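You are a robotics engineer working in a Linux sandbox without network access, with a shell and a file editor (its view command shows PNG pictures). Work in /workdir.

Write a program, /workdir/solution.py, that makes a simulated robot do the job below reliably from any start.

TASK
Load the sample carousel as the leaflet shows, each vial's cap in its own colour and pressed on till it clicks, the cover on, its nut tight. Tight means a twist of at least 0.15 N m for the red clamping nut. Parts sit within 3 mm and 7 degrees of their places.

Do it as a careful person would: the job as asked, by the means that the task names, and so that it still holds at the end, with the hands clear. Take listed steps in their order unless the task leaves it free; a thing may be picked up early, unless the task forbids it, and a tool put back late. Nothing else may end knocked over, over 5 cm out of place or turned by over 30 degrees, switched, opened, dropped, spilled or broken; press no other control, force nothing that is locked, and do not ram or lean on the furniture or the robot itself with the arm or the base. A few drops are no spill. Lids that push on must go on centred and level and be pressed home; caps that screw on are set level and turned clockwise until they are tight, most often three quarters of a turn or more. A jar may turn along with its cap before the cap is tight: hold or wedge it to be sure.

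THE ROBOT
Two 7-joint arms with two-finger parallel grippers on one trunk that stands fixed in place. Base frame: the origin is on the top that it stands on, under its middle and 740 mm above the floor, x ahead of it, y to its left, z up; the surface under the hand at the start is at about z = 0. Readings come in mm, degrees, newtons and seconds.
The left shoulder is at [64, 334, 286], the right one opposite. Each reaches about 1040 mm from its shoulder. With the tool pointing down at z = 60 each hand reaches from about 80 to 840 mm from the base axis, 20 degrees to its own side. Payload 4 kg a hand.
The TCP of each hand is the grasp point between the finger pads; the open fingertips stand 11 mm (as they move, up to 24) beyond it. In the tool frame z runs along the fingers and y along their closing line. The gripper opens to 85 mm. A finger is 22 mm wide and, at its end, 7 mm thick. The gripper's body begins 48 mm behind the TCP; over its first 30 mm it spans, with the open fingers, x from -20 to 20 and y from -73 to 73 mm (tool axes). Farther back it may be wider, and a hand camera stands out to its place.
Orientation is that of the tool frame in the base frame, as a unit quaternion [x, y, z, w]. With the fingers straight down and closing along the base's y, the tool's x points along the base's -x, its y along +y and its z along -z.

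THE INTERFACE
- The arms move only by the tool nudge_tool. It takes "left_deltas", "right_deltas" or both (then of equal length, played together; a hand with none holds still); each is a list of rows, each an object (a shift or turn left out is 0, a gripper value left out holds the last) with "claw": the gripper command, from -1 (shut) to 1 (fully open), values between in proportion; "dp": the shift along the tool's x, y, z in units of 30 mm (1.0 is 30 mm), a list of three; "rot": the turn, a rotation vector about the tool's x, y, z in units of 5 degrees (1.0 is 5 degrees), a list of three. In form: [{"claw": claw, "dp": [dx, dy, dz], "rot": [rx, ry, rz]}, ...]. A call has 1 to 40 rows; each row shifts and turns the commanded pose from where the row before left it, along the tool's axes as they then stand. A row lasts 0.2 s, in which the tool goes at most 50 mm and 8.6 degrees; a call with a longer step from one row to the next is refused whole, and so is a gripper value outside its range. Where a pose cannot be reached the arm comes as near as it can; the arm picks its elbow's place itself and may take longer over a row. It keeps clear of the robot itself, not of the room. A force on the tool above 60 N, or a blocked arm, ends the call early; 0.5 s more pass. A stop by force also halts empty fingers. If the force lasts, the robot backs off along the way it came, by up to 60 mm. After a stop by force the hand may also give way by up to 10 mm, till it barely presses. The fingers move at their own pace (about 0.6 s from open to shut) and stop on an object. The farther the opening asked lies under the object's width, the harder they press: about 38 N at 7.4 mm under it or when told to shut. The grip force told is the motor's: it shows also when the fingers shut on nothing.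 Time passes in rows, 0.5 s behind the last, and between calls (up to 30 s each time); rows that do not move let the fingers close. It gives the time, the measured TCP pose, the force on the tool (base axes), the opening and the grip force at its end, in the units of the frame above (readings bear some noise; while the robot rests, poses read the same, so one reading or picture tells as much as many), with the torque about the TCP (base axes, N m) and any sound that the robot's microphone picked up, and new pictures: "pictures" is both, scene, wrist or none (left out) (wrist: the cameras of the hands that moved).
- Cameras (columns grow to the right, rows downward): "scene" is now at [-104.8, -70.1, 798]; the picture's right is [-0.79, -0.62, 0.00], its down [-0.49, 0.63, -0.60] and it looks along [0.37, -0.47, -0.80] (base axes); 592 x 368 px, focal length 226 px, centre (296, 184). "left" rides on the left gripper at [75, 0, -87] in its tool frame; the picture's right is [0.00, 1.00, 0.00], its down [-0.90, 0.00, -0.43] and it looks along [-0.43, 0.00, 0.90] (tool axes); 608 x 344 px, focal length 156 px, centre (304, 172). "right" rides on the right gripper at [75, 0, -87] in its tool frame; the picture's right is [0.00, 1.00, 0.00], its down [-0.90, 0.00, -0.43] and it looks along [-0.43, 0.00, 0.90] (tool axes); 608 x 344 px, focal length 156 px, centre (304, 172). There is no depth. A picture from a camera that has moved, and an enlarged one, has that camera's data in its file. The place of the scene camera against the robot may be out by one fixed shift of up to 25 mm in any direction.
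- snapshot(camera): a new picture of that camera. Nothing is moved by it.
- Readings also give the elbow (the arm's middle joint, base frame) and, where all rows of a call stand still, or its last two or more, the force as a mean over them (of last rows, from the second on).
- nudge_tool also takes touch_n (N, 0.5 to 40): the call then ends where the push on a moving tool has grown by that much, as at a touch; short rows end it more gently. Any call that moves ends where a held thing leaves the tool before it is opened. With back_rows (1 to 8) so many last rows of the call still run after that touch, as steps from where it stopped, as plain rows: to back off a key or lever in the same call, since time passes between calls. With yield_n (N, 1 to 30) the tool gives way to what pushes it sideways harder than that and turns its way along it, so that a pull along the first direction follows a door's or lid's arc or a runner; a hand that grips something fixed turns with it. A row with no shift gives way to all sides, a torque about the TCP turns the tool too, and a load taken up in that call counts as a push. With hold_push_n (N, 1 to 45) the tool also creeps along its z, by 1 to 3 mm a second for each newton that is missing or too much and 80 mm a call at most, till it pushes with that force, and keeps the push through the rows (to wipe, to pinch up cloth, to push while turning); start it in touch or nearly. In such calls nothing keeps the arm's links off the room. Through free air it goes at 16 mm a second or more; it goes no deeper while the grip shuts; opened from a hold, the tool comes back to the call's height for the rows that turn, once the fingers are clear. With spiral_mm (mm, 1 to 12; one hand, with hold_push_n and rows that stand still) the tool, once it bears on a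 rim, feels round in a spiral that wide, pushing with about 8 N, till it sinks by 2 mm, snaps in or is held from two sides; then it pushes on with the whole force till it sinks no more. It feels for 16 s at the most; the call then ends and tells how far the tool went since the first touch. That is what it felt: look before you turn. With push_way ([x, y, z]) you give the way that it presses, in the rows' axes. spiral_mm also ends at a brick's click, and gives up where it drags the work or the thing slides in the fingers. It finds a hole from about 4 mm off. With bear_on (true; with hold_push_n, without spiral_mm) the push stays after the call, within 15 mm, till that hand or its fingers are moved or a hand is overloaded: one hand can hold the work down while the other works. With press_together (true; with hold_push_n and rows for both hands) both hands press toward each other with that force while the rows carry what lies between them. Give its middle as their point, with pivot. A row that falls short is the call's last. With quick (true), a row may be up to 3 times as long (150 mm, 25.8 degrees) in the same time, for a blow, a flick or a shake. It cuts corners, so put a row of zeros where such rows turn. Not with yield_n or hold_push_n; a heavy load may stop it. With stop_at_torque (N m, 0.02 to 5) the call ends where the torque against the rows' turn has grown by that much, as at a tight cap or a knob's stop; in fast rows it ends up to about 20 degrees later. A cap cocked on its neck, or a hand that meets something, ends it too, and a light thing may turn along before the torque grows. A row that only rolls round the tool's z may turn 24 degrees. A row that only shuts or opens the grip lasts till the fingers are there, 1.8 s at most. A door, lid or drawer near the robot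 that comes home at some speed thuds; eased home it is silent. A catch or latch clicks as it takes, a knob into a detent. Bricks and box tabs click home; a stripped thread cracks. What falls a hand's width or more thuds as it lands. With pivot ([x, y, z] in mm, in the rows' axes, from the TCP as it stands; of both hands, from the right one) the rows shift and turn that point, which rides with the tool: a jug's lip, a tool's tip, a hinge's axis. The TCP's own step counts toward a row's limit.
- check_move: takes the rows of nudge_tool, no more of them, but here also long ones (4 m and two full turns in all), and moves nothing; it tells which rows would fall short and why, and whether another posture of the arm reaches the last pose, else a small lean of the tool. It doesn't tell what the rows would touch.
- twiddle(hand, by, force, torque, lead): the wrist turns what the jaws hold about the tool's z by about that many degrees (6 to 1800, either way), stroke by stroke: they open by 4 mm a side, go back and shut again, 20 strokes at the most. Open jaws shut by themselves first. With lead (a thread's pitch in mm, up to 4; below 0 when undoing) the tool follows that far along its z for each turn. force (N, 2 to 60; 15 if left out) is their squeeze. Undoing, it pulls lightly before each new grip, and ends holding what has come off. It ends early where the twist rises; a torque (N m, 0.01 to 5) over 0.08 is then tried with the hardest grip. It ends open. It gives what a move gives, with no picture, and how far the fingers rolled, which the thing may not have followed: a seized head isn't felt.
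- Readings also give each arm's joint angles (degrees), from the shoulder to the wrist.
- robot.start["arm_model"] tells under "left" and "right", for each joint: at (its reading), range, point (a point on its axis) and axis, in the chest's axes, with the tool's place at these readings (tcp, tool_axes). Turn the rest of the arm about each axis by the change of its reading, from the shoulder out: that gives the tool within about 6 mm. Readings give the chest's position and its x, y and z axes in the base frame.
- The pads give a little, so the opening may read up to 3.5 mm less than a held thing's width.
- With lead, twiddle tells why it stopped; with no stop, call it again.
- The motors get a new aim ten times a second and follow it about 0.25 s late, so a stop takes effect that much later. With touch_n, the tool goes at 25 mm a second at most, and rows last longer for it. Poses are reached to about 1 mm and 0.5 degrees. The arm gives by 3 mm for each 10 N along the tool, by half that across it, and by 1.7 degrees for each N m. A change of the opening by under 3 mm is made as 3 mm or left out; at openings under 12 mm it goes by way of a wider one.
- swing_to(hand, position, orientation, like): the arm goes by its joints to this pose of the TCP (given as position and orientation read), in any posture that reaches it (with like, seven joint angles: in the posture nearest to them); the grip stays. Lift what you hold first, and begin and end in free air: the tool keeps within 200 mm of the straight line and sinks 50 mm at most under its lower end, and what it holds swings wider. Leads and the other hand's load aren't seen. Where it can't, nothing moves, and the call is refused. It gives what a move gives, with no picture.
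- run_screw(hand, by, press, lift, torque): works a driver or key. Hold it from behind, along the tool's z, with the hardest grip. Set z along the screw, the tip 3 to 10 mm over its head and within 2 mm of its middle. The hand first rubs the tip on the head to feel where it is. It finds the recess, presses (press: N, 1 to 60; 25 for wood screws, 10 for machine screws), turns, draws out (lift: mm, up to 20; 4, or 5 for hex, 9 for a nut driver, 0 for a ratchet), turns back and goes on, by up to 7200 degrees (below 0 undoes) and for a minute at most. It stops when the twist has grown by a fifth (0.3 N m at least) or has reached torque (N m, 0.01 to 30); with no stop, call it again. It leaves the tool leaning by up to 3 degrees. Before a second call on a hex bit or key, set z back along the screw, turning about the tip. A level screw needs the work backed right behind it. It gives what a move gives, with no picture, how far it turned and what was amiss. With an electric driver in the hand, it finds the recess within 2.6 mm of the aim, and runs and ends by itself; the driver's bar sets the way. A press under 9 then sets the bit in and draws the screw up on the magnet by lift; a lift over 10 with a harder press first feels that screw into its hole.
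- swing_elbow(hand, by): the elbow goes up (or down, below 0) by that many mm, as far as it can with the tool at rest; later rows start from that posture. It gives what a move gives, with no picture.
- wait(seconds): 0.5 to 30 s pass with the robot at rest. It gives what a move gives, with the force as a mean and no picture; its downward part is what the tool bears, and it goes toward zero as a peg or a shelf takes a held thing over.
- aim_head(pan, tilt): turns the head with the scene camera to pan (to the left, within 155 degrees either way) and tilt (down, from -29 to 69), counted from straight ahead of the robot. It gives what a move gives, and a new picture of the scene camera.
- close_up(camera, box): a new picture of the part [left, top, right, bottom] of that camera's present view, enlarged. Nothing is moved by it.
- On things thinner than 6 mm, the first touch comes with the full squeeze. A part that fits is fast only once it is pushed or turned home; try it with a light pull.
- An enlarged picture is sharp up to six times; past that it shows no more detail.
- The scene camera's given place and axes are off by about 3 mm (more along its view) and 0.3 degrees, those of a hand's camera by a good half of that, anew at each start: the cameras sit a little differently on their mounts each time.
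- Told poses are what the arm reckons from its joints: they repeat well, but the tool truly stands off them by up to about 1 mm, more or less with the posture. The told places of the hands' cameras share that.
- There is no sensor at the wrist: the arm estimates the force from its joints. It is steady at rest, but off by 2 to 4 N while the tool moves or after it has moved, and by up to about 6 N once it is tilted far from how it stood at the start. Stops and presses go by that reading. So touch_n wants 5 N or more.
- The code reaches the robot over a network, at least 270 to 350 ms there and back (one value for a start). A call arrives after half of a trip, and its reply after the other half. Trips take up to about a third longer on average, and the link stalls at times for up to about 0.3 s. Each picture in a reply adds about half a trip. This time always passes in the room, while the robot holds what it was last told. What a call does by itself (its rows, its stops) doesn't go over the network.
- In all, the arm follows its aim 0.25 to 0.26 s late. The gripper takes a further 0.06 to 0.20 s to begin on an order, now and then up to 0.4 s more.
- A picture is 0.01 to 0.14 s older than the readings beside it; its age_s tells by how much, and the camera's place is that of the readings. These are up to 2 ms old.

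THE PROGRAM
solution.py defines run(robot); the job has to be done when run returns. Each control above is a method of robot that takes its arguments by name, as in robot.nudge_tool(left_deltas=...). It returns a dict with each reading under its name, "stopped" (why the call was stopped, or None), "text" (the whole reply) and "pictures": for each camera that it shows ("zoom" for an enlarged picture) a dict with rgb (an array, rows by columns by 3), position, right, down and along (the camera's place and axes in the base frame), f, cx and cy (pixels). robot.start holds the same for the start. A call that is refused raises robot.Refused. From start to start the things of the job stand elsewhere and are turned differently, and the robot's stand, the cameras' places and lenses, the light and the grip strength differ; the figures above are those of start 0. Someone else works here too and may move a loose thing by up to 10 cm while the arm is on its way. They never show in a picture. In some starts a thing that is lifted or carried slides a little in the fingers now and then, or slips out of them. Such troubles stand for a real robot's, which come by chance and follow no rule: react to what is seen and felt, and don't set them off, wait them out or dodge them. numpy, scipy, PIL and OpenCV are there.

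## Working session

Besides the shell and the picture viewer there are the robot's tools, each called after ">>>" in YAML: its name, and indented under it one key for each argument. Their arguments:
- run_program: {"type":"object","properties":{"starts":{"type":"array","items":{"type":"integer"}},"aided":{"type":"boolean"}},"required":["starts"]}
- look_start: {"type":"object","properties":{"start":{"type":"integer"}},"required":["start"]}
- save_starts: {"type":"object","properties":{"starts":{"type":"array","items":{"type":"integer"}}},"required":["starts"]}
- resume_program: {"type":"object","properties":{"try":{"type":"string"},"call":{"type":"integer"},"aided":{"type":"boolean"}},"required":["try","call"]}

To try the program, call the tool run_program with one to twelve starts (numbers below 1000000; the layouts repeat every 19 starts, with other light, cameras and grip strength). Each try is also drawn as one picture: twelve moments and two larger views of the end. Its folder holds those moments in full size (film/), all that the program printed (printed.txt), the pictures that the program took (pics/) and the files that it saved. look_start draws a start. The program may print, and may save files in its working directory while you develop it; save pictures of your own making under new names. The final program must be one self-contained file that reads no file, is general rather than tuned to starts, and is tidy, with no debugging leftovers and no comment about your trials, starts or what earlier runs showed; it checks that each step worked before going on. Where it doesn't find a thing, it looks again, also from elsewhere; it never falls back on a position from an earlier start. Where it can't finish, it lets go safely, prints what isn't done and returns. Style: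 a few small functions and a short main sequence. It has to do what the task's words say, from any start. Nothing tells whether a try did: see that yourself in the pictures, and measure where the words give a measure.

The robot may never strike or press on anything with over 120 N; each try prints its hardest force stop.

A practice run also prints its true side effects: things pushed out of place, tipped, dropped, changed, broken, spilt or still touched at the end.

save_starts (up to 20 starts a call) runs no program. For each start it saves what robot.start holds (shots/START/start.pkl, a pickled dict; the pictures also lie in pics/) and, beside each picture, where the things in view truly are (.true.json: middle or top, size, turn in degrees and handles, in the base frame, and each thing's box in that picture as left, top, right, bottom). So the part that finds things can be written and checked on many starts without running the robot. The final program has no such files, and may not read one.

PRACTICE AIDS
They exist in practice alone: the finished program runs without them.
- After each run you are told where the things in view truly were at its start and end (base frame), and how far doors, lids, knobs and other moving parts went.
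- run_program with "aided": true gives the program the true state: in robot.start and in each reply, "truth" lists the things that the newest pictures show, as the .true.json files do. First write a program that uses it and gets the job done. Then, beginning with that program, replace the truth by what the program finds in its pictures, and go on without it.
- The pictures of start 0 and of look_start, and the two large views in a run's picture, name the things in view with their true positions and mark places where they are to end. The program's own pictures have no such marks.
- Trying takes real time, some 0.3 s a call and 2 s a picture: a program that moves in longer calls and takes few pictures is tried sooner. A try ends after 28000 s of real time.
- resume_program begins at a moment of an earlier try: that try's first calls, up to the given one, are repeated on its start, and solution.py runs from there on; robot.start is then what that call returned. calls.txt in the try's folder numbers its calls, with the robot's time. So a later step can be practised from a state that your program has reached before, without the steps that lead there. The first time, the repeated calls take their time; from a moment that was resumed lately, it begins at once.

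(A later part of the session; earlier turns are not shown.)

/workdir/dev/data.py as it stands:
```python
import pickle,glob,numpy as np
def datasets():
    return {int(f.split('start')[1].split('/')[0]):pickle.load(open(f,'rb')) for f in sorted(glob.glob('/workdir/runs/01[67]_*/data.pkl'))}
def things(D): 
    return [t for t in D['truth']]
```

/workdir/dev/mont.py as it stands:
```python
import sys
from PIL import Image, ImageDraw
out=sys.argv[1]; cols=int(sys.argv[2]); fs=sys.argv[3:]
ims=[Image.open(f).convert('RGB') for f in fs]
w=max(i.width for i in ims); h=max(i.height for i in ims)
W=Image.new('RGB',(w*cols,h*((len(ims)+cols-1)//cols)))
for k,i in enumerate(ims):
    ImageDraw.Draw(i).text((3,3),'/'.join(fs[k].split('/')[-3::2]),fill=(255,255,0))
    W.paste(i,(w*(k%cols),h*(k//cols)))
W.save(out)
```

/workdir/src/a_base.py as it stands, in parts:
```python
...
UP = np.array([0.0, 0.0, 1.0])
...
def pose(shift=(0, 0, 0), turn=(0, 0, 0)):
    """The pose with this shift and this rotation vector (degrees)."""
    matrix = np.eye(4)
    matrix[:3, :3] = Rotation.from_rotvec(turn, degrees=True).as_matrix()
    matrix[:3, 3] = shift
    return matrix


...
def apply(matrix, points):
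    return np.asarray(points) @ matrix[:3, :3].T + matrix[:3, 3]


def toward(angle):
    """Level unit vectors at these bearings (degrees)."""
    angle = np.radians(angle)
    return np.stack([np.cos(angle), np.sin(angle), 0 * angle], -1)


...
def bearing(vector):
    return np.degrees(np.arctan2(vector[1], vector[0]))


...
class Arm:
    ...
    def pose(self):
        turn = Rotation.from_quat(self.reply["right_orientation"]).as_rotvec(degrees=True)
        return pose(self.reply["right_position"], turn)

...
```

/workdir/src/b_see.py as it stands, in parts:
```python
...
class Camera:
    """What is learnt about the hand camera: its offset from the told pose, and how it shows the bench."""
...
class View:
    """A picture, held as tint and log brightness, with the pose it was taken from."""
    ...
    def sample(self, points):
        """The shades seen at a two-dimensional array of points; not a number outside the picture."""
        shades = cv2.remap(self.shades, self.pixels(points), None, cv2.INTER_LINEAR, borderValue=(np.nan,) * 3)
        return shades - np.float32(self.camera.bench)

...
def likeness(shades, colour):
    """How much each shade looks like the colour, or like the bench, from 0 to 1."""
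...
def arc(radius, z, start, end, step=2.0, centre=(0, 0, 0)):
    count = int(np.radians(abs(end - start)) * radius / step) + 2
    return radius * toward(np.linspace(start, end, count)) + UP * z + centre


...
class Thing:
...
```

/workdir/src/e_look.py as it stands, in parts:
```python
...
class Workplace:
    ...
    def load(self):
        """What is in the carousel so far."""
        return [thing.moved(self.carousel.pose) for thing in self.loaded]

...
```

```bash
cd /workdir; sed -n 1,75p runs/024_start11/log.txt | cut -c1-230; ls runs/024_start11 | head -30; ls runs/024_start11/film
```

```text
0s c1 ===== explore
70s c35 examine (377.6 -381.5 -0.0) [[orange cap (291.1 -403.4 9.9) 26.32 1.00] [blue cap (342.9 -453.0 12.0) 0.00 0.97] [blue vial (425.0 -315.9 11.2) 90.00 0.86] [white vial (377.3 -419.3 29.4) 0.22 0.81] [orange vial (344.7 -30
83s c41 examine (445.4 -449.5 0.0) [[orange cap (405.4 -515.3 12.0) 0.00 0.97] [white vial (377.3 -419.5 29.4) 0.63 0.91] [green vial (471.6 -448.8 29.4) 0.08 0.77] [orange vial (440.4 -417.8 29.4) 0.25 0.76] [blue vial (408.4 -45
96s c47 examine (377.5 -517.3 0.0) [[green cap (302.1 -511.3 9.8) 27.17 0.99] [blue cap (342.9 -453.2 12.0) 0.00 0.99] [orange cap (357.0 -552.3 12.0) 0.00 0.98] [orange cap (405.2 -515.4 12.0) 0.00 0.96] [white vial (377.1 -419.5
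112s c53 examine (309.7 -449.3 -0.0) [[orange cap (291.0 -403.7 10.2) 26.12 1.00] [blue cap (280.4 -453.6 12.0) 0.00 0.99] [green cap (302.1 -511.5 10.1) 26.59 0.98] [blue cap (342.9 -453.4 12.0) 0.00 0.97] [white vial (377.1 -419
112s c53 ===== load_vial 0
112s c54 choose 2.97 0.02 5 (330.1 -14.8 -230.1 -0.6 -0.3 0.0 160.5)
122s c57 hover white vial (377.3 -419.5 29.4) 0.63 0.70 (0.9 -0.2 -0.0)
126s c59 gripped 21.80 35.20 (-0.0 0.3 -0.0)
127s c61 in hand white vial 0.79 (-0.6 -0.0 26.6) (-0.9 -0.0 0.1) 0.75
127s c62 choose 2.77 0.22 5 (477.7 -39.4 -228.4 -0.4 -0.6 0.0 144.0)
132s c65 track 0.99 (0.2 -0.0) 0.02
136s c67 in hand white vial 0.88 (-1.0 -0.0 26.6) (-0.3 -0.0 0.0) 0.72
136s c68 track 0.99 (-0.2 -0.1) 0.01
140s c70   above (0.3 -0.5)
142s c71 lower vial True (0.3 -0.4 -0.6) 6.83 
145s c74 track 0.97 (0.0 -0.1) 0.00
145s c75 in place white vial 0.84 (-0.3 -0.3 -0.0) 0.49
145s c75 ===== load_vial 1
145s c76 choose 2.96 0.01 5 (368.8 -18.2 -230.1 0.2 -0.1 -0.0 178.9)
152s c80 hover blue vial (408.4 -450.2 29.4) 0.18 0.78 (0.8 -0.5 0.0)
156s c82 gripped 21.80 34.60 (-0.9 -0.6 -0.5)
158s c84 in hand blue vial 0.84 (0.1 -0.0 26.6) (-0.9 -0.0 0.6) 1.59
158s c85 choose 2.44 0.39 5 (496.8 -43.6 -228.4 1.1 -1.2 -0.0 222.0)
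163s c88 track 0.99 (0.2 0.2) -0.02
167s c90 in hand blue vial 0.82 (-0.2 0.0 26.3) (-0.3 0.0 -0.2) 1.23
167s c91 track 0.98 (0.0 -0.3) 0.05
170s c93   above (-0.5 -0.1)
173s c94 lower vial True (-0.1 0.2 -0.8) 6.59 
176s c97 track 0.96 (0.0 0.2) -0.05
176s c98 in place blue vial 0.75 (0.1 0.0 -0.0) 0.43
176s c98 ===== load_vial 2
176s c99 choose -2.56 5.29 5 (373.0 3.9 -253.3 -0.0 0.0 0.0 49.3)
186s c103 hover blue vial (425.0 -315.9 11.2) 90.00 0.68 (-0.2 -0.9 -0.0)
191s c105 gripped 21.50 34.00 (-1.0 0.1 0.3)
192s c107 in hand blue vial 0.79 (7.4 0.0 23.7) (-0.0 0.0 1.9) -92.41
192s c108 choose 2.13 0.76 5 (521.3 -17.5 -250.8 -1.5 1.8 0.0 220.0)
204s c111 set down 90 0 stopped in row 3 (right hand): the force on the tool changed by as much as was asked; the commanded pose now lies on the row's line, as far along as the tool got (-0.2 0.9 -1.2)
207s c114 choose -1.12 3.97 5 (514.6 -18.5 -257.5 19.2 -23.1 -0.0 219.7)
212s c118 hover blue vial (559.7 -487.1 11.2) 90.00 0.66 (0.7 0.6 -0.0)
217s c120 gripped 21.50 34.80 (0.5 0.3 -0.0)
219s c122 in hand blue vial 0.76 (5.9 -0.0 27.9) (-0.6 -0.0 4.2) -66.98
219s c123 choose 2.72 0.28 5 (561.5 -17.8 -251.5 -7.9 -21.6 0.0 160.0)
228s c126 set down 90 0 stopped in row 3 (right hand): the force on the tool changed by as much as was asked; the commanded pose now lies on the row's line, as far along as the tool got (0.5 0.9 -1.8)
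231s c129 choose -0.85 3.85 5 (557.3 -17.6 -257.4 -12.2 -33.9 0.0 160.2)
236s c133 hover blue vial (608.5 -511.0 11.2) 90.00 0.65 (-0.4 -0.0 -0.0)
241s c135 gripped 21.50 34.60 (-0.0 0.4 -0.3)
243s c137 in hand blue vial 0.90 (5.3 0.0 30.2) (-1.4 0.0 4.2) -59.64
243s c138 choose 1.26 1.66 5 (499.1 40.8 -226.5 -58.7 -10.4 0.0 280.0)
245s c140    arm (31.8 34.5 -13.0 79.3 49.5 85.6 -6.3) [right hand out of reach, approached as far as the arm can] None None
250s c141    arm (31.8 34.4 -13.0 79.3 49.4 85.6 -6.3) [right hand out of reach, approached as far as the arm can] None None
251s c141 set down 0 16.15 None (125.0 -180.5 231.1)
251s c142    arm (31.8 34.4 -13.0 79.3 49.4 85.6 -6.3) [] thud None
293s c162 search vial (469.6 -668.0) 0.76 (377.5 -449.5) 0.77
309s c168 examine (377.5 -381.7 -0.0) [[orange cap (291.1 -403.5 10.1) 26.10 1.00] [blue cap (342.9 -453.2 12.0) 0.00 0.97] [orange vial (344.5 -309.1 23.5) 0.00 0.78] [orange vial (440.3 -417.7 29.4) 0.20 0.78] [orange vial (306.
322s c174 examine (445.4 -449.5 0.0) [[orange cap (405.2 -515.3 12.0) 0.00 0.99] [green vial (471.5 -448.8 29.4) 0.08 0.77] [orange vial (440.3 -417.8 29.4) 0.22 0.76] [white cap (374.0 -484.1 12.0) 0.00 0.73]]
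335s c180 examine (377.5 -517.4 0.0) [[orange cap (357.0 -552.3 12.0) 0.00 0.99] [blue cap (342.8 -453.2 12.0) 0.00 0.99] [green cap (302.1 -511.3 10.0) 27.10 0.98] [orange cap (405.2 -515.3 12.0) 0.00 0.97] [white cap (374.0 -484
350s c186 examine (309.6 -449.6 0.0) [[orange cap (291.3 -403.5 10.4) 26.25 0.99] [blue cap (343.1 -453.2 12.0) 0.00 0.99] [green cap (302.3 -511.3 10.2) 26.46 0.98] [blue cap (280.7 -453.3 12.0) 0.00 0.98] [white cap (374.2 -484.
364s c192 examine (295.0 -517.0 0.0) [[blue cap (280.1 -453.1 12.0) 0.00 0.99] [green cap (301.9 -511.1 9.5) 27.32 0.98] [blue cap (342.8 -453.0 12.0) 0.00 0.98] [orange cap (357.0 -552.1 12.0) 0.00 0.97] [white cap (374.0 -484.1 
381s c198 examine (282.0 -394.0 0.0) [[blue cap (343.2 -453.2 12.0) 0.00 0.99] [blue cap (280.9 -453.4 12.0) 0.00 0.98] [orange cap (291.5 -403.6 10.8) 26.95 0.98] [orange vial (307.3 -333.6 23.5) 0.00 0.76]]
398s c204 examine (306.0 -332.0 0.0) [[orange cap (291.3 -403.6 10.5) 26.50 0.99] [orange vial (307.0 -333.3 23.5) 0.00 0.78] [orange vial (344.7 -309.3 23.5) 0.00 0.77]]
412s c210 examine (547.5 -449.5 0.0) [[green vial (471.7 -449.2 29.4) 0.11 0.78]]
424s c216 examine (497.7 -329.3 0.0) []
435s c222 examine (377.5 -279.5 0.0) [[orange vial (307.1 -333.1 23.5) 0.00 0.78] [orange vial (344.9 -308.9 23.5) 0.00 0.76]]
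455s c228 examine (207.5 -449.5 0.0) [[blue cap (280.7 -453.1 12.0) 0.00 0.99] [orange cap (291.4 -403.3 10.9) 27.10 0.98]]
464s c234 examine (257.3 -569.7 0.0) [[green cap (301.5 -510.8 8.7) 28.33 0.98]]
476s c240 examine (377.5 -619.5 0.0) [[orange cap (356.9 -552.0 12.0) 0.00 0.99]]
489s c246 examine (497.7 -569.7 0.0) []
500s c252 examine (764.0 -884.0 0.0) []
513s c258 examine (469.6 -668.0 -0.0) []
513s c258 TROUBLE the blue vial was not found
513s c258 ===== load_vial 2
556s c280 search vial (469.5 -667.9) 0.76 (377.4 -449.5) 0.75
563s c283    arm (-94.1 52.8 -101.6 126.8 53.5 76.3 -52.6) [] None None
571s c286 examine (377.4 -381.7 -0.0) [[orange cap (291.5 -403.6 10.2) 26.34 1.00] [blue cap (343.3 -453.1 12.0) 0.00 0.96] [orange vial (344.9 -309.3 23.5) 0.00 0.77] [orange vial (440.5 -417.7 29.4) 0.23 0.76] [orange vial (307.
calls.txt
film
film.png
fit0057.jpg
fit0057.pkl
fit0061.jpg
fit0061.pkl
fit0065.jpg
fit0065.pkl
fit0067.jpg
fit0067.pkl
fit0068.jpg
fit0068.pkl
fit0074.jpg
fit0074.pkl
fit0075.jpg
fit0075.pkl
fit0080.jpg
fit0080.pkl
fit0084.jpg
fit0084.pkl
fit0088.jpg
fit0088.pkl
fit0090.jpg
fit0090.pkl
fit0091.jpg
fit0091.pkl
fit0097.jpg
fit0097.pkl
fit0098.jpg
00_0s.png
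01_62s.png
02_104s.png
03_173s.png
04_250s.png
05_389s.png
06_542s.png
07_786s.png
08_919s.png
09_1134s.png
10_1328s.png
11_1608s.png
```

```bash
cd /workdir; grep -n -v "track\|in place\|above\|lower" runs/024_start13/log.txt | sed -n 1,90p | cut -c1-250
```

```text
1:0s c1 ===== explore
2:65s c34 examine (377.3 -381.5 0.0) [[orange cap (310.8 -422.1 12.0) 0.00 0.95] [white vial (376.4 -419.2 29.5) 0.20 0.86] [blue cap (343.0 -331.1 6.0) 0.00 0.85] [orange vial (410.9 -307.2 11.2) 90.00 0.84] [orange vial (439.6 -418.0 29.4) 0.26 0.7
3:78s c40 examine (445.0 -449.6 -0.0) [[white vial (376.7 -419.3 29.5) 0.35 0.90] [blue vial (412.7 -501.9 26.4) 68.53 0.76] [green vial (470.9 -449.1 29.4) 0.15 0.73] [white cap (373.3 -484.1 12.0) 0.00 0.68] [orange vial (439.9 -418.0 29.5) 0.35 0.
4:91s c46 examine (376.9 -517.3 0.0) [[orange cap (377.0 -579.3 8.6) 18.90 0.99] [green cap (310.7 -484.6 12.0) 0.00 0.97] [white vial (376.4 -419.6 29.5) 0.27 0.90] [blue vial (412.8 -501.8 26.5) 67.61 0.74] [white cap (373.1 -484.3 12.0) 0.00 0.74]
5:106s c52 examine (309.2 -449.2 0.0) [[blue cap (242.5 -445.5 8.9) 16.05 1.00] [orange cap (248.5 -390.8 6.0) 0.00 0.96] [green cap (310.8 -484.4 12.0) 0.00 0.96] [orange cap (311.0 -422.1 12.0) 0.00 0.95] [white vial (376.5 -419.4 29.5) 0.45 0.89] 
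6:106s c52 ===== load_vial 0
7:106s c53 choose 2.98 0.01 5 (329.4 -14.9 -230.0 -0.3 0.0 0.0 170.6)
8:117s c56 hover white vial (376.4 -419.6 29.5) 0.27 0.57 (1.1 0.1 -0.0)
9:121s c58 gripped 21.60 34.70 (0.3 -0.3 0.3)
10:122s c60 in hand white vial 0.77 (-1.3 -0.0 26.9) (-1.0 -0.0 0.1) 0.83
11:122s c61 choose 2.62 0.23 5 (515.9 -37.8 -228.0 0.5 -0.7 -0.0 216.0)
13:131s c66 in hand white vial 0.82 (-1.4 -0.0 27.0) (-0.1 -0.0 0.0) 0.14
19:140s c74 ===== load_vial 1
20:140s c75 choose 2.74 0.25 5 (242.3 -6.0 -236.0 0.0 -0.0 -0.0 180.0)
21:148s c79 hover blue vial (294.0 -360.3 23.5) 0.00 0.67 (-0.1 -0.5 -0.0)
22:152s c81 gripped 22.00 35.20 (1.7 0.6 0.4)
23:153s c83 in hand blue vial 0.76 (-6.3 -0.0 27.5) (0.3 -0.0 0.6) 2.07
24:153s c84 choose 1.83 1.16 5 (560.6 -37.2 -227.3 -1.4 -1.5 0.0 138.0)
26:164s c89 in hand blue vial 0.80 (-6.6 -0.0 27.7) (-0.2 -0.0 0.1) 1.52
32:172s c97 ===== load_vial 2
33:172s c98 choose 0.03 2.89 5 (400.1 -23.6 -237.1 -16.2 28.2 0.0 209.8)
34:180s c102 hover blue vial (412.7 -501.9 26.4) 68.53 0.83 (-0.6 -0.8 -0.0)
35:185s c104 gripped 21.60 34.70 (-0.8 -0.2 0.2)
36:186s c106 in hand blue vial 0.38 (2.0 -0.0 26.8) (0.9 -0.0 0.6) 26.34
37:186s c107 choose 2.25 0.44 5 (591.3 -33.2 -231.9 0.0 26.3 0.0 0.0)
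39:199s c112 in hand blue vial 0.00 (2.0 -0.0 26.8) (0.0 0.0 0.0) 26.35
40:199s c112 TROUBLE the blue vial is not seen in the hand
41:199s c112 ===== load_vial 2
42:199s c113 choose 2.50 0.46 5 (585.8 -43.8 -239.4 -22.8 -13.2 0.0 120.0)
43:211s c116 set down 0 0 stopped in row 4 (right hand): the force on the tool changed by as much as was asked; the commanded pose now lies on the row's line, as far along as the tool got (0.3 0.0 -0.7)
44:213s c119 choose 2.85 0.00 5 (599.4 -44.1 -236.0 0.0 -0.0 -0.0 210.0)
45:221s c123 hover blue vial (488.5 -752.1 23.5) 0.00 0.63 (-3.1 5.4 -0.0)
46:221s c123 TROUBLE the blue vial is not where it was
47:221s c123 ===== load_vial 2
48:262s c146 search vial (505.4 -618.8) 0.65 (377.0 -449.4) 0.64
49:274s c152 examine (488.5 -752.1 0.0) [[blue vial (485.2 -746.4 23.5) 0.00 0.63]]
50:287s c158 examine (377.2 -381.5 -0.0) [[orange cap (310.9 -422.2 12.0) 0.00 0.94] [blue cap (343.1 -331.2 6.0) 0.00 0.85] [orange vial (411.0 -307.4 11.2) 90.00 0.84] [orange vial (439.7 -418.0 29.5) 0.27 0.72] [orange vial (345.3 -388.1 29.5) 0.3
51:300s c164 examine (444.9 -449.5 -0.0) [[green vial (470.8 -449.1 29.4) 0.16 0.74] [orange vial (439.8 -418.1 29.5) 0.37 0.68] [white cap (373.3 -484.1 12.0) 0.00 0.67]]
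52:311s c170 examine (376.8 -517.2 0.0) [[orange cap (377.2 -579.3 8.9) 18.87 0.99] [green cap (310.9 -484.6 12.0) 0.00 0.97] [white cap (373.2 -484.3 12.0) 0.00 0.76]]
53:319s c175    arm (-42.6 62.4 -100.1 113.8 61.0 87.3 87.0) [] None None
54:326s c176 examine (309.1 -449.2 0.0) [[blue cap (242.4 -445.7 8.9) 16.24 1.00] [orange cap (248.4 -391.0 6.0) 0.00 0.97] [green cap (310.7 -484.6 12.0) 0.00 0.96] [orange cap (310.9 -422.2 12.0) 0.00 0.94] [orange vial (345.1 -388.1 29.5) 0.58 0.6
55:326s c177 choose 2.85 0.00 5 (593.1 -43.9 -236.0 0.0 -0.0 -0.0 210.0)
56:336s c180 hover blue vial (485.2 -746.4 23.5) 0.00 0.57 (0.0 -0.3 -0.0)
57:342s c182 gripped 21.60 35.20 (-0.7 -0.0 -0.3)
58:343s c184 in hand blue vial 0.78 (0.6 -0.0 26.4) (0.1 -0.0 0.2) 2.06
59:343s c185 choose 2.20 0.50 5 (580.7 -34.0 -228.6 0.2 2.1 0.0 -6.0)
61:356s c190 in hand blue vial 0.75 (2.6 -0.0 26.4) (1.9 -0.0 0.0) 1.87
67:364s c198 ===== load_vial 3
68:364s c199 choose 2.98 0.01 5 (390.7 -12.3 -230.0 0.2 0.1 0.0 171.3)
69:374s c203 hover orange vial (439.7 -418.0 29.5) 0.27 0.73 (1.3 -0.4 0.0)
70:378s c205 gripped 21.60 34.90 (-0.6 0.7 0.0)
71:380s c207 in hand orange vial 0.73 (-0.4 -0.0 27.0) (-1.0 -0.0 0.5) 2.11
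72:380s c208 choose 2.38 0.37 5 (577.6 -30.0 -228.0 -0.9 1.9 0.0 24.0)
74:391s c213 in hand orange vial 0.88 (0.4 0.0 26.4) (0.8 0.0 -0.6) 1.45
80:399s c221 ===== load_vial 4
81:399s c222 choose 2.98 0.01 5 (428.3 -15.5 -230.1 0.1 -0.1 -0.0 170.0)
82:408s c226 hover green vial (470.8 -449.1 29.4) 0.16 0.80 (0.9 -0.4 0.0)
83:412s c228 gripped 21.60 34.70 (-0.2 0.0 -0.4)
84:413s c230 in hand green vial 0.75 (-0.9 0.0 26.5) (-1.2 0.0 0.5) 1.98
85:413s c231 choose 2.43 0.40 5 (549.1 -27.2 -228.4 -1.9 0.6 0.0 72.0)
87:423s c236 in hand green vial 0.77 (-0.5 0.0 26.6) (0.4 0.0 0.1) 1.68
93:432s c244 ===== load_vial 5
94:432s c245 choose 2.99 0.01 5 (292.3 -10.5 -230.0 0.3 0.2 0.0 172.2)
95:440s c249 hover orange vial (345.3 -388.1 29.5) 0.36 0.71 (0.9 -0.2 0.0)
96:444s c251 gripped 21.60 34.60 (-0.3 0.5 0.7)
97:445s c253 in hand orange vial 0.78 (-0.1 -0.0 27.6) (-0.5 -0.0 0.3) 1.60
98:445s c254 choose 2.55 0.37 5 (508.9 -27.1 -227.4 -1.5 -0.7 0.0 114.0)
100:454s c259 in hand orange vial 0.81 (-0.5 0.0 27.9) (-0.4 0.0 0.3) 1.42
106:463s c267 ===== load_vial 6
107:463s c268 choose -2.58 5.29 5 (360.4 5.3 -253.3 0.0 0.0 0.0 42.6)
108:471s c272 hover orange vial (411.0 -307.4 11.2) 90.00 0.75 (-0.1 -0.0 -0.0)
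109:476s c274 gripped 21.60 35.20 (-0.3 0.5 -0.3)
110:477s c276 in hand orange vial 0.83 (8.5 0.1 22.9) (0.3 0.1 1.8) -92.53
111:477s c277 choose 1.42 1.45 5 (300.9 87.2 -251.5 -0.9 2.4 0.0 200.0)
112:485s c280    arm (57.0 38.2 -38.3 132.8 52.4 25.7 -118.6) [right hand out of reach, approached as far as the arm can] None stopped in row 3 (right hand): the force on the tool changed by as much as was asked; the commanded pose now l
113:489s c280 set down 90 0 stopped in row 3 (right hand): the force on the tool changed by as much as was asked; the commanded pose now lies on the row's line, as far along as the tool got (-1.2 -1.0 -2.1)
114:540s c315 search vial (505.4 -618.8) 0.64 (376.9 -449.4) 0.68
115:554s c321 examine (377.0 -381.5 0.0) [[orange cap (311.2 -422.1 11.7) 4.64 0.92] [blue cap (343.3 -331.2 6.0) 0.00 0.87]]
116:567s c327 examine (444.7 -449.5 -0.0) [[white cap (373.3 -484.2 12.0) 0.00 0.71]]
117:578s c333 examine (376.7 -517.3 0.0) [[orange cap (377.2 -579.3 9.0) 18.73 0.99] [green cap (310.8 -484.6 12.0) 0.00 0.97] [white cap (373.2 -484.3 12.0) 0.00 0.75]]
118:586s c338    arm (-41.4 66.8 -104.0 113.8 63.1 92.5 83.9) [] None None
119:593s c339 examine (309.0 -449.3 0.0) [[blue cap (242.5 -445.8 8.9) 16.24 0.99] [green cap (310.8 -484.6 12.0) 0.00 0.98] [orange cap (248.5 -391.0 6.0) 0.00 0.97] [orange cap (311.0 -422.2 12.0) 0.00 0.95] [white cap (373.3 -484.3 12.0) 0.00 0.68
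120:610s c345 examine (378.0 -582.0 0.0) [[orange cap (377.3 -579.1 8.7) 20.03 0.96] [white cap (373.3 -484.2 12.0) 0.00 0.65]]
121:626s c351 examine (335.0 -323.0 0.0) [[blue cap (343.1 -331.2 6.0) 0.00 0.96]]
122:626s c352    arm (-38.6 70.3 -114.4 125.3 59.8 97.2 67.3) [] None None
123:644s c357 examine (246.0 -390.0 0.0) [[blue cap (242.7 -446.0 8.6) 15.93 0.99] [orange cap (248.6 -391.2 6.0) 0.00 0.97] [orange cap (311.2 -422.3 12.0) 0.00 0.95]]
124:657s c363 examine (546.9 -449.4 0.0) []
125:671s c369 examine (497.1 -329.2 0.0) []
126:678s c374    arm (-9.2 61.5 -112.3 131.2 54.4 86.5 53.5) [] None None
127:686s c375 examine (206.9 -449.4 0.0) [[blue cap (242.9 -445.7 8.8) 16.21 0.97] [orange cap (248.7 -391.0 6.0) 0.00 0.97]]
```

```bash
cd /workdir; sed -n 97,143p runs/024_start11/calls.txt | cut -c1-200; echo; sed -n 276,300p runs/024_start13/calls.txt | cut -c1-200; cat dev/lib.py; cat dev/ed.py; cat dev/st.py
```

```text
97 176.2 s close_up
98 176.7 s close_up
99 177.9 s check_move
100 179.5 s nudge_tool
101 180.8 s nudge_tool
102 186.4 s nudge_tool
103 186.7 s close_up
104 189.9 s nudge_tool
105 191.1 s nudge_tool
106 192.5 s nudge_tool
107 192.9 s close_up
108 193.8 s check_move
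109 195.1 s nudge_tool
110 200.6 s nudge_tool
111 204.3 s nudge_tool
112 205.5 s nudge_tool
113 207.1 s nudge_tool
114 207.6 s check_move
115 209.1 s nudge_tool
116 210.2 s nudge_tool
117 212.3 s nudge_tool
118 212.6 s close_up
119 216.0 s nudge_tool
120 217.4 s nudge_tool
121 218.9 s nudge_tool
122 219.2 s close_up
123 220.2 s check_move
124 221.5 s nudge_tool
125 224.3 s nudge_tool
126 228.1 s nudge_tool
127 229.4 s nudge_tool
128 230.8 s nudge_tool
129 231.3 s check_move
130 232.8 s nudge_tool
131 233.9 s nudge_tool
132 236.1 s nudge_tool
133 236.5 s close_up
134 239.8 s nudge_tool
135 241.3 s nudge_tool
136 242.7 s nudge_tool
137 243.1 s close_up
138 244.1 s check_move
139 245.4 s nudge_tool
140 249.6 s nudge_tool
141 250.6 s nudge_tool
142 251.9 s nudge_tool
143 253.3 s nudge_tool

276 477.5 s close_up
277 478.4 s check_move
278 479.7 s nudge_tool
279 484.9 s nudge_tool
280 488.6 s nudge_tool
281 490.3 s nudge_tool
282 491.7 s nudge_tool
283 492.1 s check_move
284 492.4 s check_move
285 492.7 s check_move
286 493.0 s check_move
287 493.3 s check_move
288 493.6 s check_move
289 493.9 s check_move
290 494.2 s check_move
291 494.5 s check_move
292 494.8 s check_move
293 495.1 s check_move
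294 495.4 s check_move
295 496.6 s nudge_tool
296 498.4 s nudge_tool
297 507.3 s nudge_tool
298 511.1 s nudge_tool
299 511.4 s snapshot
300 514.0 s nudge_tool
import sys,glob,json,pickle; sys.path.insert(0,'/workdir/dev')
exec(''.join(open(f).read() for f in sorted(glob.glob('/workdir/src/*.py'))))
from data import *
import tools
from tools import save
np.set_printoptions(suppress=True,precision=2,linewidth=170)
def mkview(p,cam):
    v=View(p,cam); v.rgb=p['rgb']; return v
def bench_of(pics):
    out=[]
    for p in pics:
        s=View(p,Camera()).shades; m=(s[...,0]<-.02)&(s[...,1]<-.02)&(s[...,0]>-.3)&(s[...,1]>-.35)&(s[...,2]>4.3); out.append(s[m])
    return np.median(np.vstack(out),0)
def pix(v,P):
    s=apply(np.linalg.inv(v.pose),P); return v.f*s[...,:2]/s[...,2:]+v.centre
def show(v,things,k=1,img=None,col=(255,0,255)):
    im=cv2.resize(v.rgb,None,fx=k,fy=k,interpolation=cv2.INTER_CUBIC) if img is None else img
    for t in things:
        for l in t.kind.outline(apply(np.linalg.inv(t.pose),v.pose[:3,3])):
            for u,w in (pix(v,apply(t.pose,l))+.5)*k:
                if abs(u)<1e4 and abs(w)<1e4: cv2.circle(im,(int(u),int(w)),1 if k>1 else 0,col,-1)
    return im
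def true_carousel(D):
    t=[t for t in D['truth'] if t['name']=='sample carousel'][0]; a=t['yaw']-90
    return Thing(CAROUSEL,None,pose(np.array([*t['centre'][:2],0])-5.9*toward(a))@spin(a))
def calibrated(D):
    cam=Camera(); cam.bench=bench_of(D['survey']); V=[mkview(p,cam) for p in D['car']]
    c=fit(true_carousel(D),V,LEVEL,5,True); return cam,fit(c,V,LEVEL,2,True)
def sub(f,a,b,n=1):
    f='/workdir/'+(f if '/' in f else 'src/'+{'a':'a_base','b':'b_see','c':'c_find','d':'d_room','e':'e_look','f':'f_handle','g':'g_job'}[f]+'.py')
    s=open(f).read(); assert s.count(a)>=1,(f,a); open(f,'w').write(s.replace(a,b,n))
def block(f,a,b,new):
    f='/workdir/src/'+{'a':'a_base','b':'b_see','c':'c_find','d':'d_room','e':'e_look','f':'f_handle','g':'g_job'}[f]+'.py'
    s=open(f).read(); i=s.index(a); j=s.index(b,i+1) if b else len(s); open(f,'w').write(s[:i]+new+s[j:])
"""short statistics of runs: python dev/st.py 024"""
import sys,glob,re,numpy as np
for d in sorted(glob.glob(f'/workdir/runs/{sys.argv[1]}_*'),key=lambda d:int(d.split('start')[-1])):
    L=open(d+'/log.txt').read().splitlines(); T=' '.join(L)
    def sc(p): v=[float(x) for l in L for x in re.findall(p,l)]; return f'{min(v):.2f}' if v else '-'
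    tries={}; cur=None
    for l in L:
        if '=====' in l: cur=l.split('===== ')[1]
        if ' lower ' in l: tries[cur]=tries.get(cur,0)+1
    print(d.split('/')[-1],L[-1].split()[:2],'grip',re.findall(r'gripped \S+ (\d+)',T)[:1],'retries',{k.replace('load_vial ','v').replace('cap_vial ','c'):v for k,v in tries.items() if v>1},
      'setdown',T.count('set down'),'again',T.count('press again'),'min hover',sc(r'hover .*\) \S+ (\S+) \('),'hand',sc(r'in hand [a-z ]+ (\d\S+)'),'place',sc(r'in place [a-z ]+ (\d\S+)'),'track',sc(r'track (\S+)'),'feel',re.findall(r'feel \[\S[^\]]*\] (\S+)',T))
    for l in L:
        if 'TROUBLE' in l or '   arm' in l and ('thud' in l or 'reach' in l or 'stopped' in l and 'torque' not in l): print('     ',l[:190])
```

```bash
cd /workdir; python - <<'E'
import pickle
d=pickle.load(open('shots/0/start.pkl','rb'))
print(d['arm_model']['right'])
print(d['right_joint angles'])
E
grep -n "choose\|set down\|in hand\|hover" runs/024_start6/log.txt | sed -n 1,60p | cut -c1-150 | grep -v "cap"
```

```text
{'at': [-26.36, 21.69, 20.36, 77.84, -7.7, 81.79, -133.6], 'range': [[-175.0, 175.0], [-126.0, 126.0], [-175.0, 175.0], [2.0, 145.0], [-175.0, 175.0], [-117.0, 117.0], [-175.0, 175.0]], 'point': [[60.0, -330.0, -128.3], [57.6, -334.8, 0.0], [124.5, -375.0, 195.5], [198.6, -405.1, 390.2], [345.2, -550.2, 359.6], [417.6, -626.1, 344.4], [418.2, -625.5, 177.0]], 'axis': [[0.0, 0.0, 1.0], [0.444, 0.896, 0.0], [-0.3312, 0.1641, -0.9292], [0.706, 0.6965, -0.1286], [-0.6818, 0.7174, 0.1429], [0.7253, 0.6884, 0.004], [-0.0028, -0.0028, 1.0]], 'slides': [False, False, False, False, False, False, False], 'tcp': [418.6, -625.1, 34.9], 'tool_axes': [[-1.0, 0.0016, -0.0028], [0.0016, 1.0, 0.0028], [0.0028, 0.0028, -1.0]]}
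[-26.4, 21.7, 20.4, 77.8, -7.7, 81.8, -133.6]
7:110s c53 choose 2.78 0.01 4 (329.4 -14.6 -230.1 -0.4 -0.5 0.0 170.3)
8:121s c56 hover white vial (376.9 -418.5 29.4) 0.68 0.64 (1.2 -1.2 -0.0)
10:127s c60 in hand white vial 0.82 (0.6 0.0 25.9) (-0.0 0.0 0.1) 1.27
11:127s c61 choose 2.76 0.21 5 (491.2 -29.8 -229.1 -0.9 -0.8 0.0 132.0)
13:136s c66 in hand white vial 0.72 (0.1 0.0 25.6) (-0.5 -0.0 -0.3) 1.58
20:145s c75 choose 2.78 0.01 4 (320.9 -3.6 -230.1 0.2 -0.0 -0.0 170.4)
21:153s c79 hover blue vial (378.3 -355.1 29.4) 0.15 0.69 (1.1 -0.7 0.0)
23:158s c83 in hand blue vial 0.76 (-0.3 -0.0 27.5) (-1.1 -0.0 0.4) 1.31
24:158s c84 choose 2.49 0.40 5 (493.6 -34.5 -227.5 0.5 -1.2 -0.0 204.0)
26:168s c89 in hand blue vial 0.78 (-0.2 -0.0 27.6) (0.1 0.0 0.1) 1.15
33:177s c98 choose 2.99 0.01 5 (368.5 -18.2 -230.1 0.2 -0.2 -0.0 162.8)
34:184s c102 hover blue vial (408.1 -449.9 29.4) 0.29 0.75 (0.8 -0.9 0.0)
36:189s c106 in hand blue vial 0.71 (-0.9 -0.0 26.9) (-1.1 -0.0 0.4) 1.38
37:189s c107 choose 2.35 0.43 5 (524.5 -37.3 -228.1 1.3 -0.4 -0.0 252.0)
39:199s c112 in hand blue vial 0.69 (-0.8 -0.0 27.1) (0.1 0.0 0.3) 0.96
46:208s c121 choose 2.62 0.37 5 (228.1 -8.6 -236.1 1.6 5.8 0.0 165.0)
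47:217s c125 hover orange vial (281.7 -368.5 23.5) 0.00 0.71 (0.1 -0.2 -0.0)
49:223s c129 in hand orange vial 0.79 (1.5 -0.0 27.0) (0.5 -0.0 0.2) -3.79
50:223s c130 choose 2.24 0.46 5 (563.6 -36.8 -227.9 -3.5 -1.5 0.0 294.0)
52:234s c135 in hand orange vial 0.84 (1.1 -0.0 27.0) (-0.4 0.0 -0.0) -4.11
59:242s c144 choose -1.86 4.40 4 (464.6 -7.2 -257.2 -13.7 11.7 0.0 49.5)
60:254s c148 hover green vial (510.0 -403.3 11.2) 90.00 0.84 (-0.1 -0.1 -0.0)
62:261s c152 in hand green vial 0.81 (7.1 0.0 23.6) (0.2 0.0 2.6) -76.00
63:261s c153 choose 2.70 0.28 5 (500.4 -11.6 -253.6 -4.8 -13.2 0.0 160.0)
64:271s c156 set down 90 0 stopped in row 3 (right hand): the force on the tool changed by as much as was asked; the commanded pose now lies on the ro
65:274s c159 choose -0.87 3.85 5 (492.3 -11.5 -257.4 -12.4 -33.8 0.0 159.8)
66:279s c163 hover green vial (559.9 -439.9 11.2) 90.00 0.74 (1.4 1.2 -0.0)
68:285s c167 in hand green vial 0.86 (5.1 0.0 29.6) (-1.3 0.0 3.3) -57.15
69:285s c168 choose 2.64 0.29 5 (468.0 -6.4 -231.8 49.5 28.6 0.0 120.0)
70:297s c171 set down 0 10.39 stopped in row 4 (right hand): the force on the tool changed by as much as was asked; the commanded pose now lies on the
71:300s c174 choose 2.95 0.00 5 (455.8 -4.2 -236.0 0.0 -0.0 -0.0 150.0)
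72:307s c178 hover green vial (512.6 -368.4 23.5) 0.00 0.62 (-0.7 -1.0 -0.0)
74:312s c182 in hand green vial 0.79 (0.7 -0.0 26.8) (0.3 -0.0 0.5) 1.64
75:312s c183 choose 2.17 0.52 5 (590.6 -33.7 -228.2 0.2 1.6 0.0 -6.0)
77:324s c188 in hand green vial 0.75 (-0.0 0.0 26.7) (-0.7 0.0 -0.1) 1.20
84:333s c197 choose 2.99 0.01 5 (292.8 -10.3 -230.1 0.2 -0.0 -0.0 170.6)
85:343s c201 hover orange vial (346.1 -387.4 29.4) 0.22 0.81 (0.7 -0.7 0.0)
87:349s c205 in hand orange vial 0.78 (-0.6 -0.0 26.5) (-0.9 -0.0 0.5) 1.81
88:349s c206 choose 2.36 0.39 5 (588.5 -29.9 -228.5 -0.7 1.7 0.0 24.0)
90:360s c211 in hand orange vial 0.74 (-0.4 0.0 26.3) (0.2 0.0 -0.2) 1.54
97:369s c220 choose 2.99 0.00 5 (355.1 -8.3 -230.1 0.1 0.0 0.0 166.4)
98:379s c224 hover orange vial (409.4 -386.2 29.4) 0.10 0.79 (1.0 -0.7 0.0)
100:384s c228 in hand orange vial 0.79 (-0.6 -0.0 26.6) (-0.4 -0.0 0.2) 1.66
101:384s c229 choose 2.42 0.42 5 (560.8 -27.0 -228.4 -1.6 0.5 0.0 72.0)
103:394s c234 in hand orange vial 0.76 (-1.5 -0.0 26.7) (-0.9 0.0 0.1) 1.69
110:403s c243 choose 1.31 0.81 3 (332.9 -28.6 -252.5 0.0 -0.0 -0.0 240.0)
114:419s c252 choose 2.02 0.24 3 (491.7 -29.9 -212.9 0.4 0.4 0.0 132.0)
124:440s c268 choose 2.02 0.81 5 (306.8 -38.5 -258.5 0.0 -0.0 -0.0 225.0)
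128:455s c277 choose 1.82 0.37 3 (493.8 -34.5 -212.6 -0.3 0.8 0.0 198.0)
138:475s c293 choose 2.18 0.81 5 (255.1 2.2 -258.5 0.0 -0.0 -0.0 180.0)
```

```bash
cd /workdir; R=runs/024_start11; python dev/mont.py m 3 $R/fit0103.jpg $R/fit0107.jpg $R/fit0118.jpg $R/fit0122.jpg $R/fit0133.jpg $R/fit0137.jpg runs/024_start13/fit0102.jpg runs/024_start13/fit0106.jpg runs/024_start13/fit0112.jpg; ls pics/m.png
```

```text
pics/m.pngTraceback (most recent call last):
    format = EXTENSION[ext]
             ~~~~~~~~~^^^^^
KeyError: ''

The above exception was the direct cause of the following exception:

Traceback (most recent call last):
  File "/workdir/dev/mont.py", line 10, in <module>
    W.save(out)
    ~~~~~~^^^^^
ValueError: unknown file extension: 
```

View /workdir/pics/m.png

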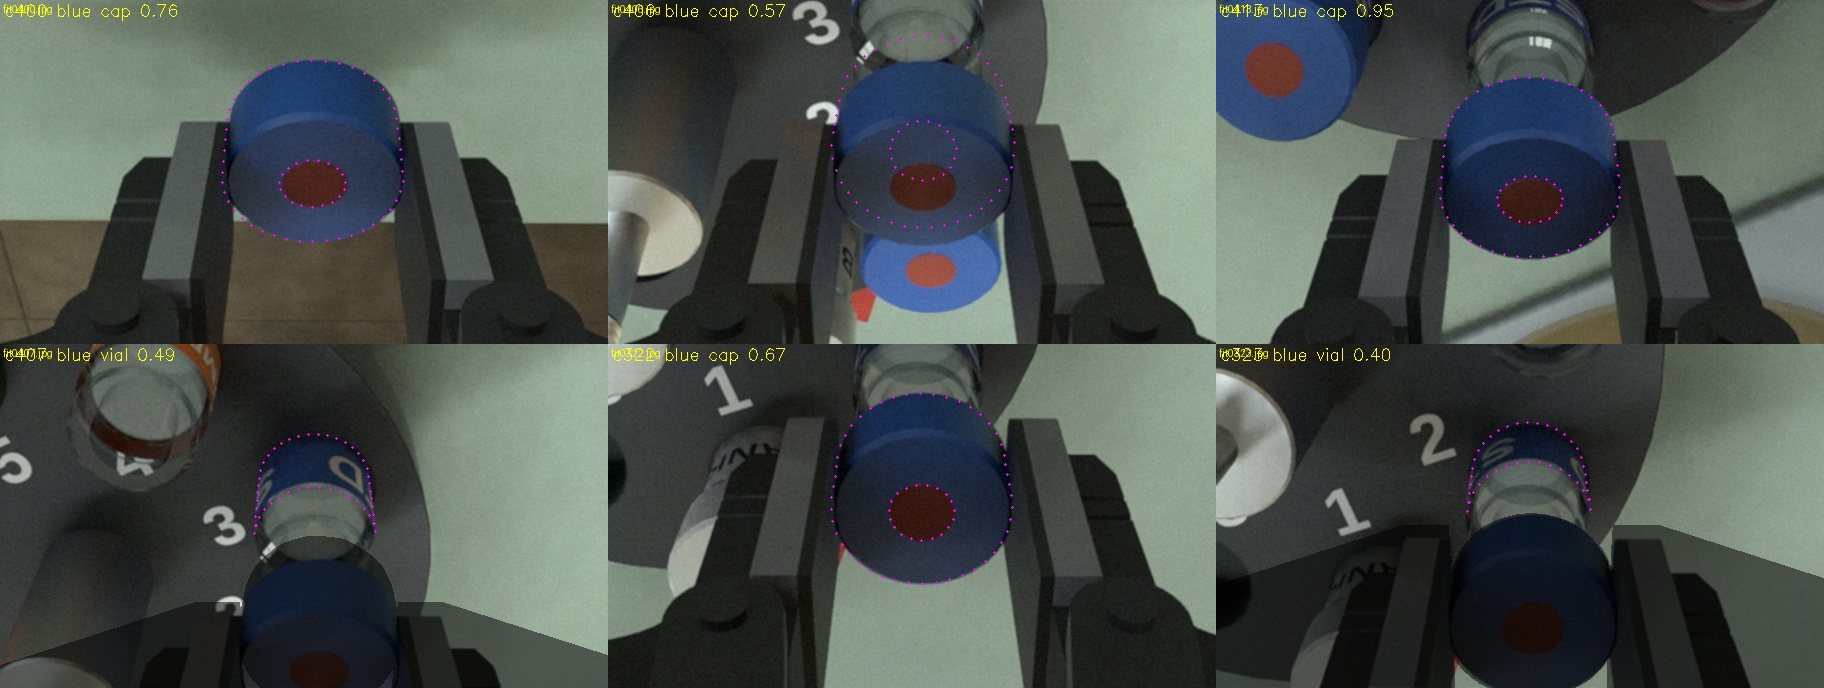

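```bash
cd /workdir; R=runs/024_start11; python dev/mont.py pics/m.png 3 $R/fit0103.jpg $R/fit0107.jpg $R/fit0118.jpg $R/fit0122.jpg $R/fit0133.jpg $R/fit0137.jpg runs/024_start13/fit0102.jpg runs/024_start13/fit0106.jpg runs/024_start13/fit0112.jpg; ls pics/m.png
```

```text
pics/m.png
```

View /workdir/pics/m.png

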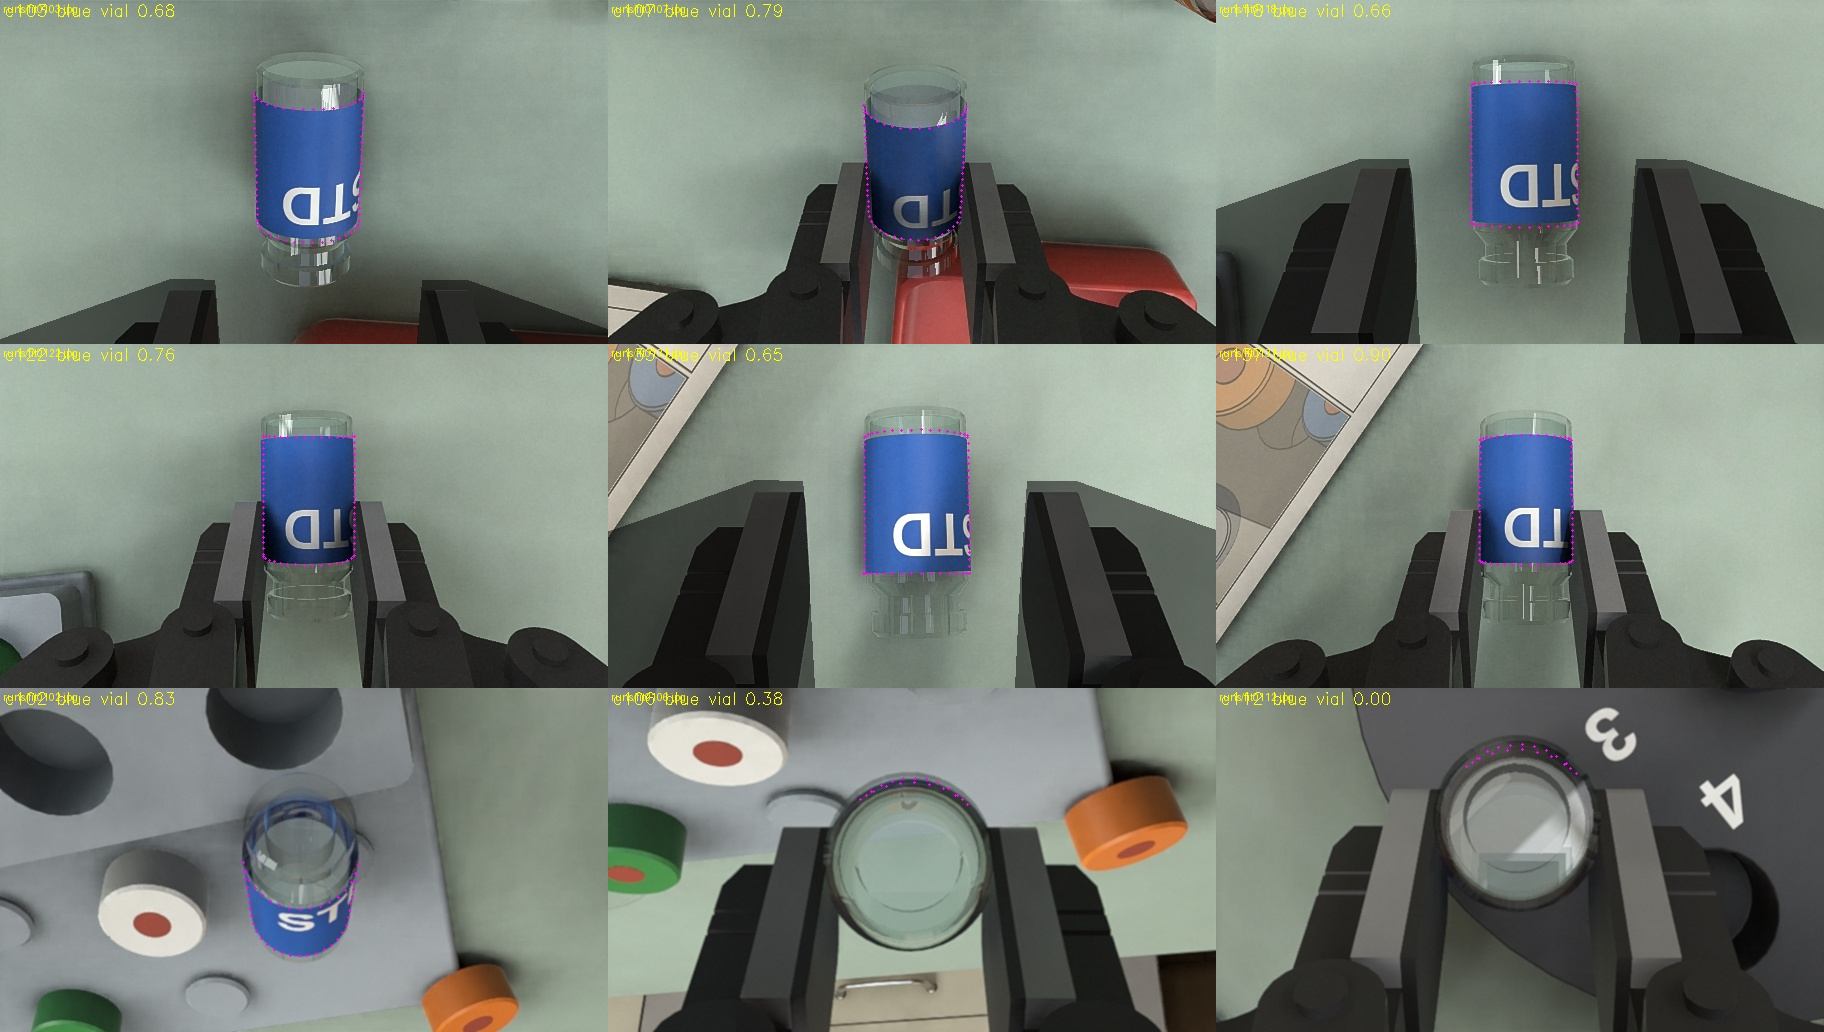

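```bash
cd /workdir; cat > dev/fits.py <<'E'
exec(open('/workdir/dev/lib.py').read())
def loadfit(path):
    d=pickle.load(open(path,'rb')); rgb=cv2.imdecode(d['jpg'],1)
    cam=Camera(d['offset'],d['bench']); T=d['told']
    v=View(dict(rgb=rgb,f=d['f'],cx=d['centre'][0]+.5,cy=d['centre'][1]+.5,right=T[:3,0],down=T[:3,1],along=T[:3,2],position=T[:3,3]),cam); v.rgb=rgb
    m=np.unpackbits(d['mask'])[:rgb.shape[0]*rgb.shape[1]].reshape(rgb.shape[:2]).astype(bool); v.shades[m]=np.nan
    L=lambda t: t and Thing(globals()[t[0]],*t[1:])
    return v,L(d['seen']),L(d['prior']),d['what']
E
cat > /tmp/t.py <<'E'
exec(open('/workdir/dev/fits.py').read())
for p in ['024_start11/fit0103','024_start11/fit0118','024_start11/fit0133','024_start6/fit0148','024_start6/fit0163','024_start13/fit0272','024_start11/fit0107','024_start11/fit0122','024_start11/fit0137','024_start6/fit0152','024_start6/fit0167','024_start13/fit0276']:
    v,seen,prior,what=loadfit('runs/'+p+'.pkl')
    t=seen if what=='hover' else prior
    eye=apply(np.linalg.inv(t.pose),v.pose[:3,3]); side=bearing(eye)
    zs=np.arange(-2,44,0.05)
    P=np.array([arc(11.1,z,side-35,side+35,1) for z in zs]); like=likeness(v.sample(apply(t.pose,P)),t.colour); prof=np.nanpercentile(like,80,axis=1); m=np.nanmedian(prof[250:450])
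    on=zs[prof>m/2]
    # width
    ys=np.arange(-16,16,.05); ax=toward(side+90); P=np.array([[ax*y+UP*z for z in np.arange(10,20,.5)] for y in ys]); like=np.nanmedian(likeness(v.sample(apply(t.pose,P)),t.colour),1); onw=ys[like>np.nanmedian(like[200:440])/2]
    D=np.hypot(*eye[:2]); w=(onw[-1]-onw[0])/2; r=D*np.sin(np.arctan(w/D))
    print(p,what,t.colour,'label',on[0].round(2),on[-1].round(2),'len',(on[-1]-on[0]).round(2),'radius',r.round(2),'eye',eye)
E
OMP_NUM_THREADS=1 python /tmp/t.py 2>&1 | grep -v Warn
```

```text
024_start11/fit0103 hover blue label 6.0 34.25 len 28.25 radius 11.1 eye [-106.64 -123.4   -44.99]
024_start11/fit0118 hover blue label 6.35 34.45 len 28.1 radius 11.13 eye [146.81 122.99  19.78]
024_start11/fit0133 hover blue label 6.65 34.9 len 28.25 radius 11.13 eye [181.45 -63.96  33.64]
024_start6/fit0148 hover green label 6.25 34.55 len 28.3 radius 11.13 eye [-122.35 -141.23   -8.74]
024_start6/fit0163 hover green label 6.55 34.8 len 28.25 radius 11.16 eye [182.65 -69.14  35.31]
024_start13/fit0272 hover orange label 5.95 34.15 len 28.2 radius 11.15 eye [-119.96 -109.3   -43.38]
024_start11/fit0107 hand blue label 5.7 33.5 len 27.8 radius 11.02 eye [-110.1    -0.53  -45.45]
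024_start11/fit0122 hand blue label 5.7 33.7 len 28.0 radius 11.11 eye [-132.17   -1.15   18.48]
024_start11/fit0137 hand blue label 6.05 34.25 len 28.2 radius 11.14 eye [-133.89   -0.37   34.25]
024_start6/fit0152 hand green label 5.3 33.5 len 28.2 radius 11.08 eye [-128.2     0.23   -8.82]
024_start6/fit0167 hand green label 6.15 34.5 len 28.35 radius 11.14 eye [-136.3    -0.35   36.25]
024_start13/fit0276 hand orange label 5.4 33.5 len 28.1 radius 11.07 eye [-108.68    0.8   -43.48]
```

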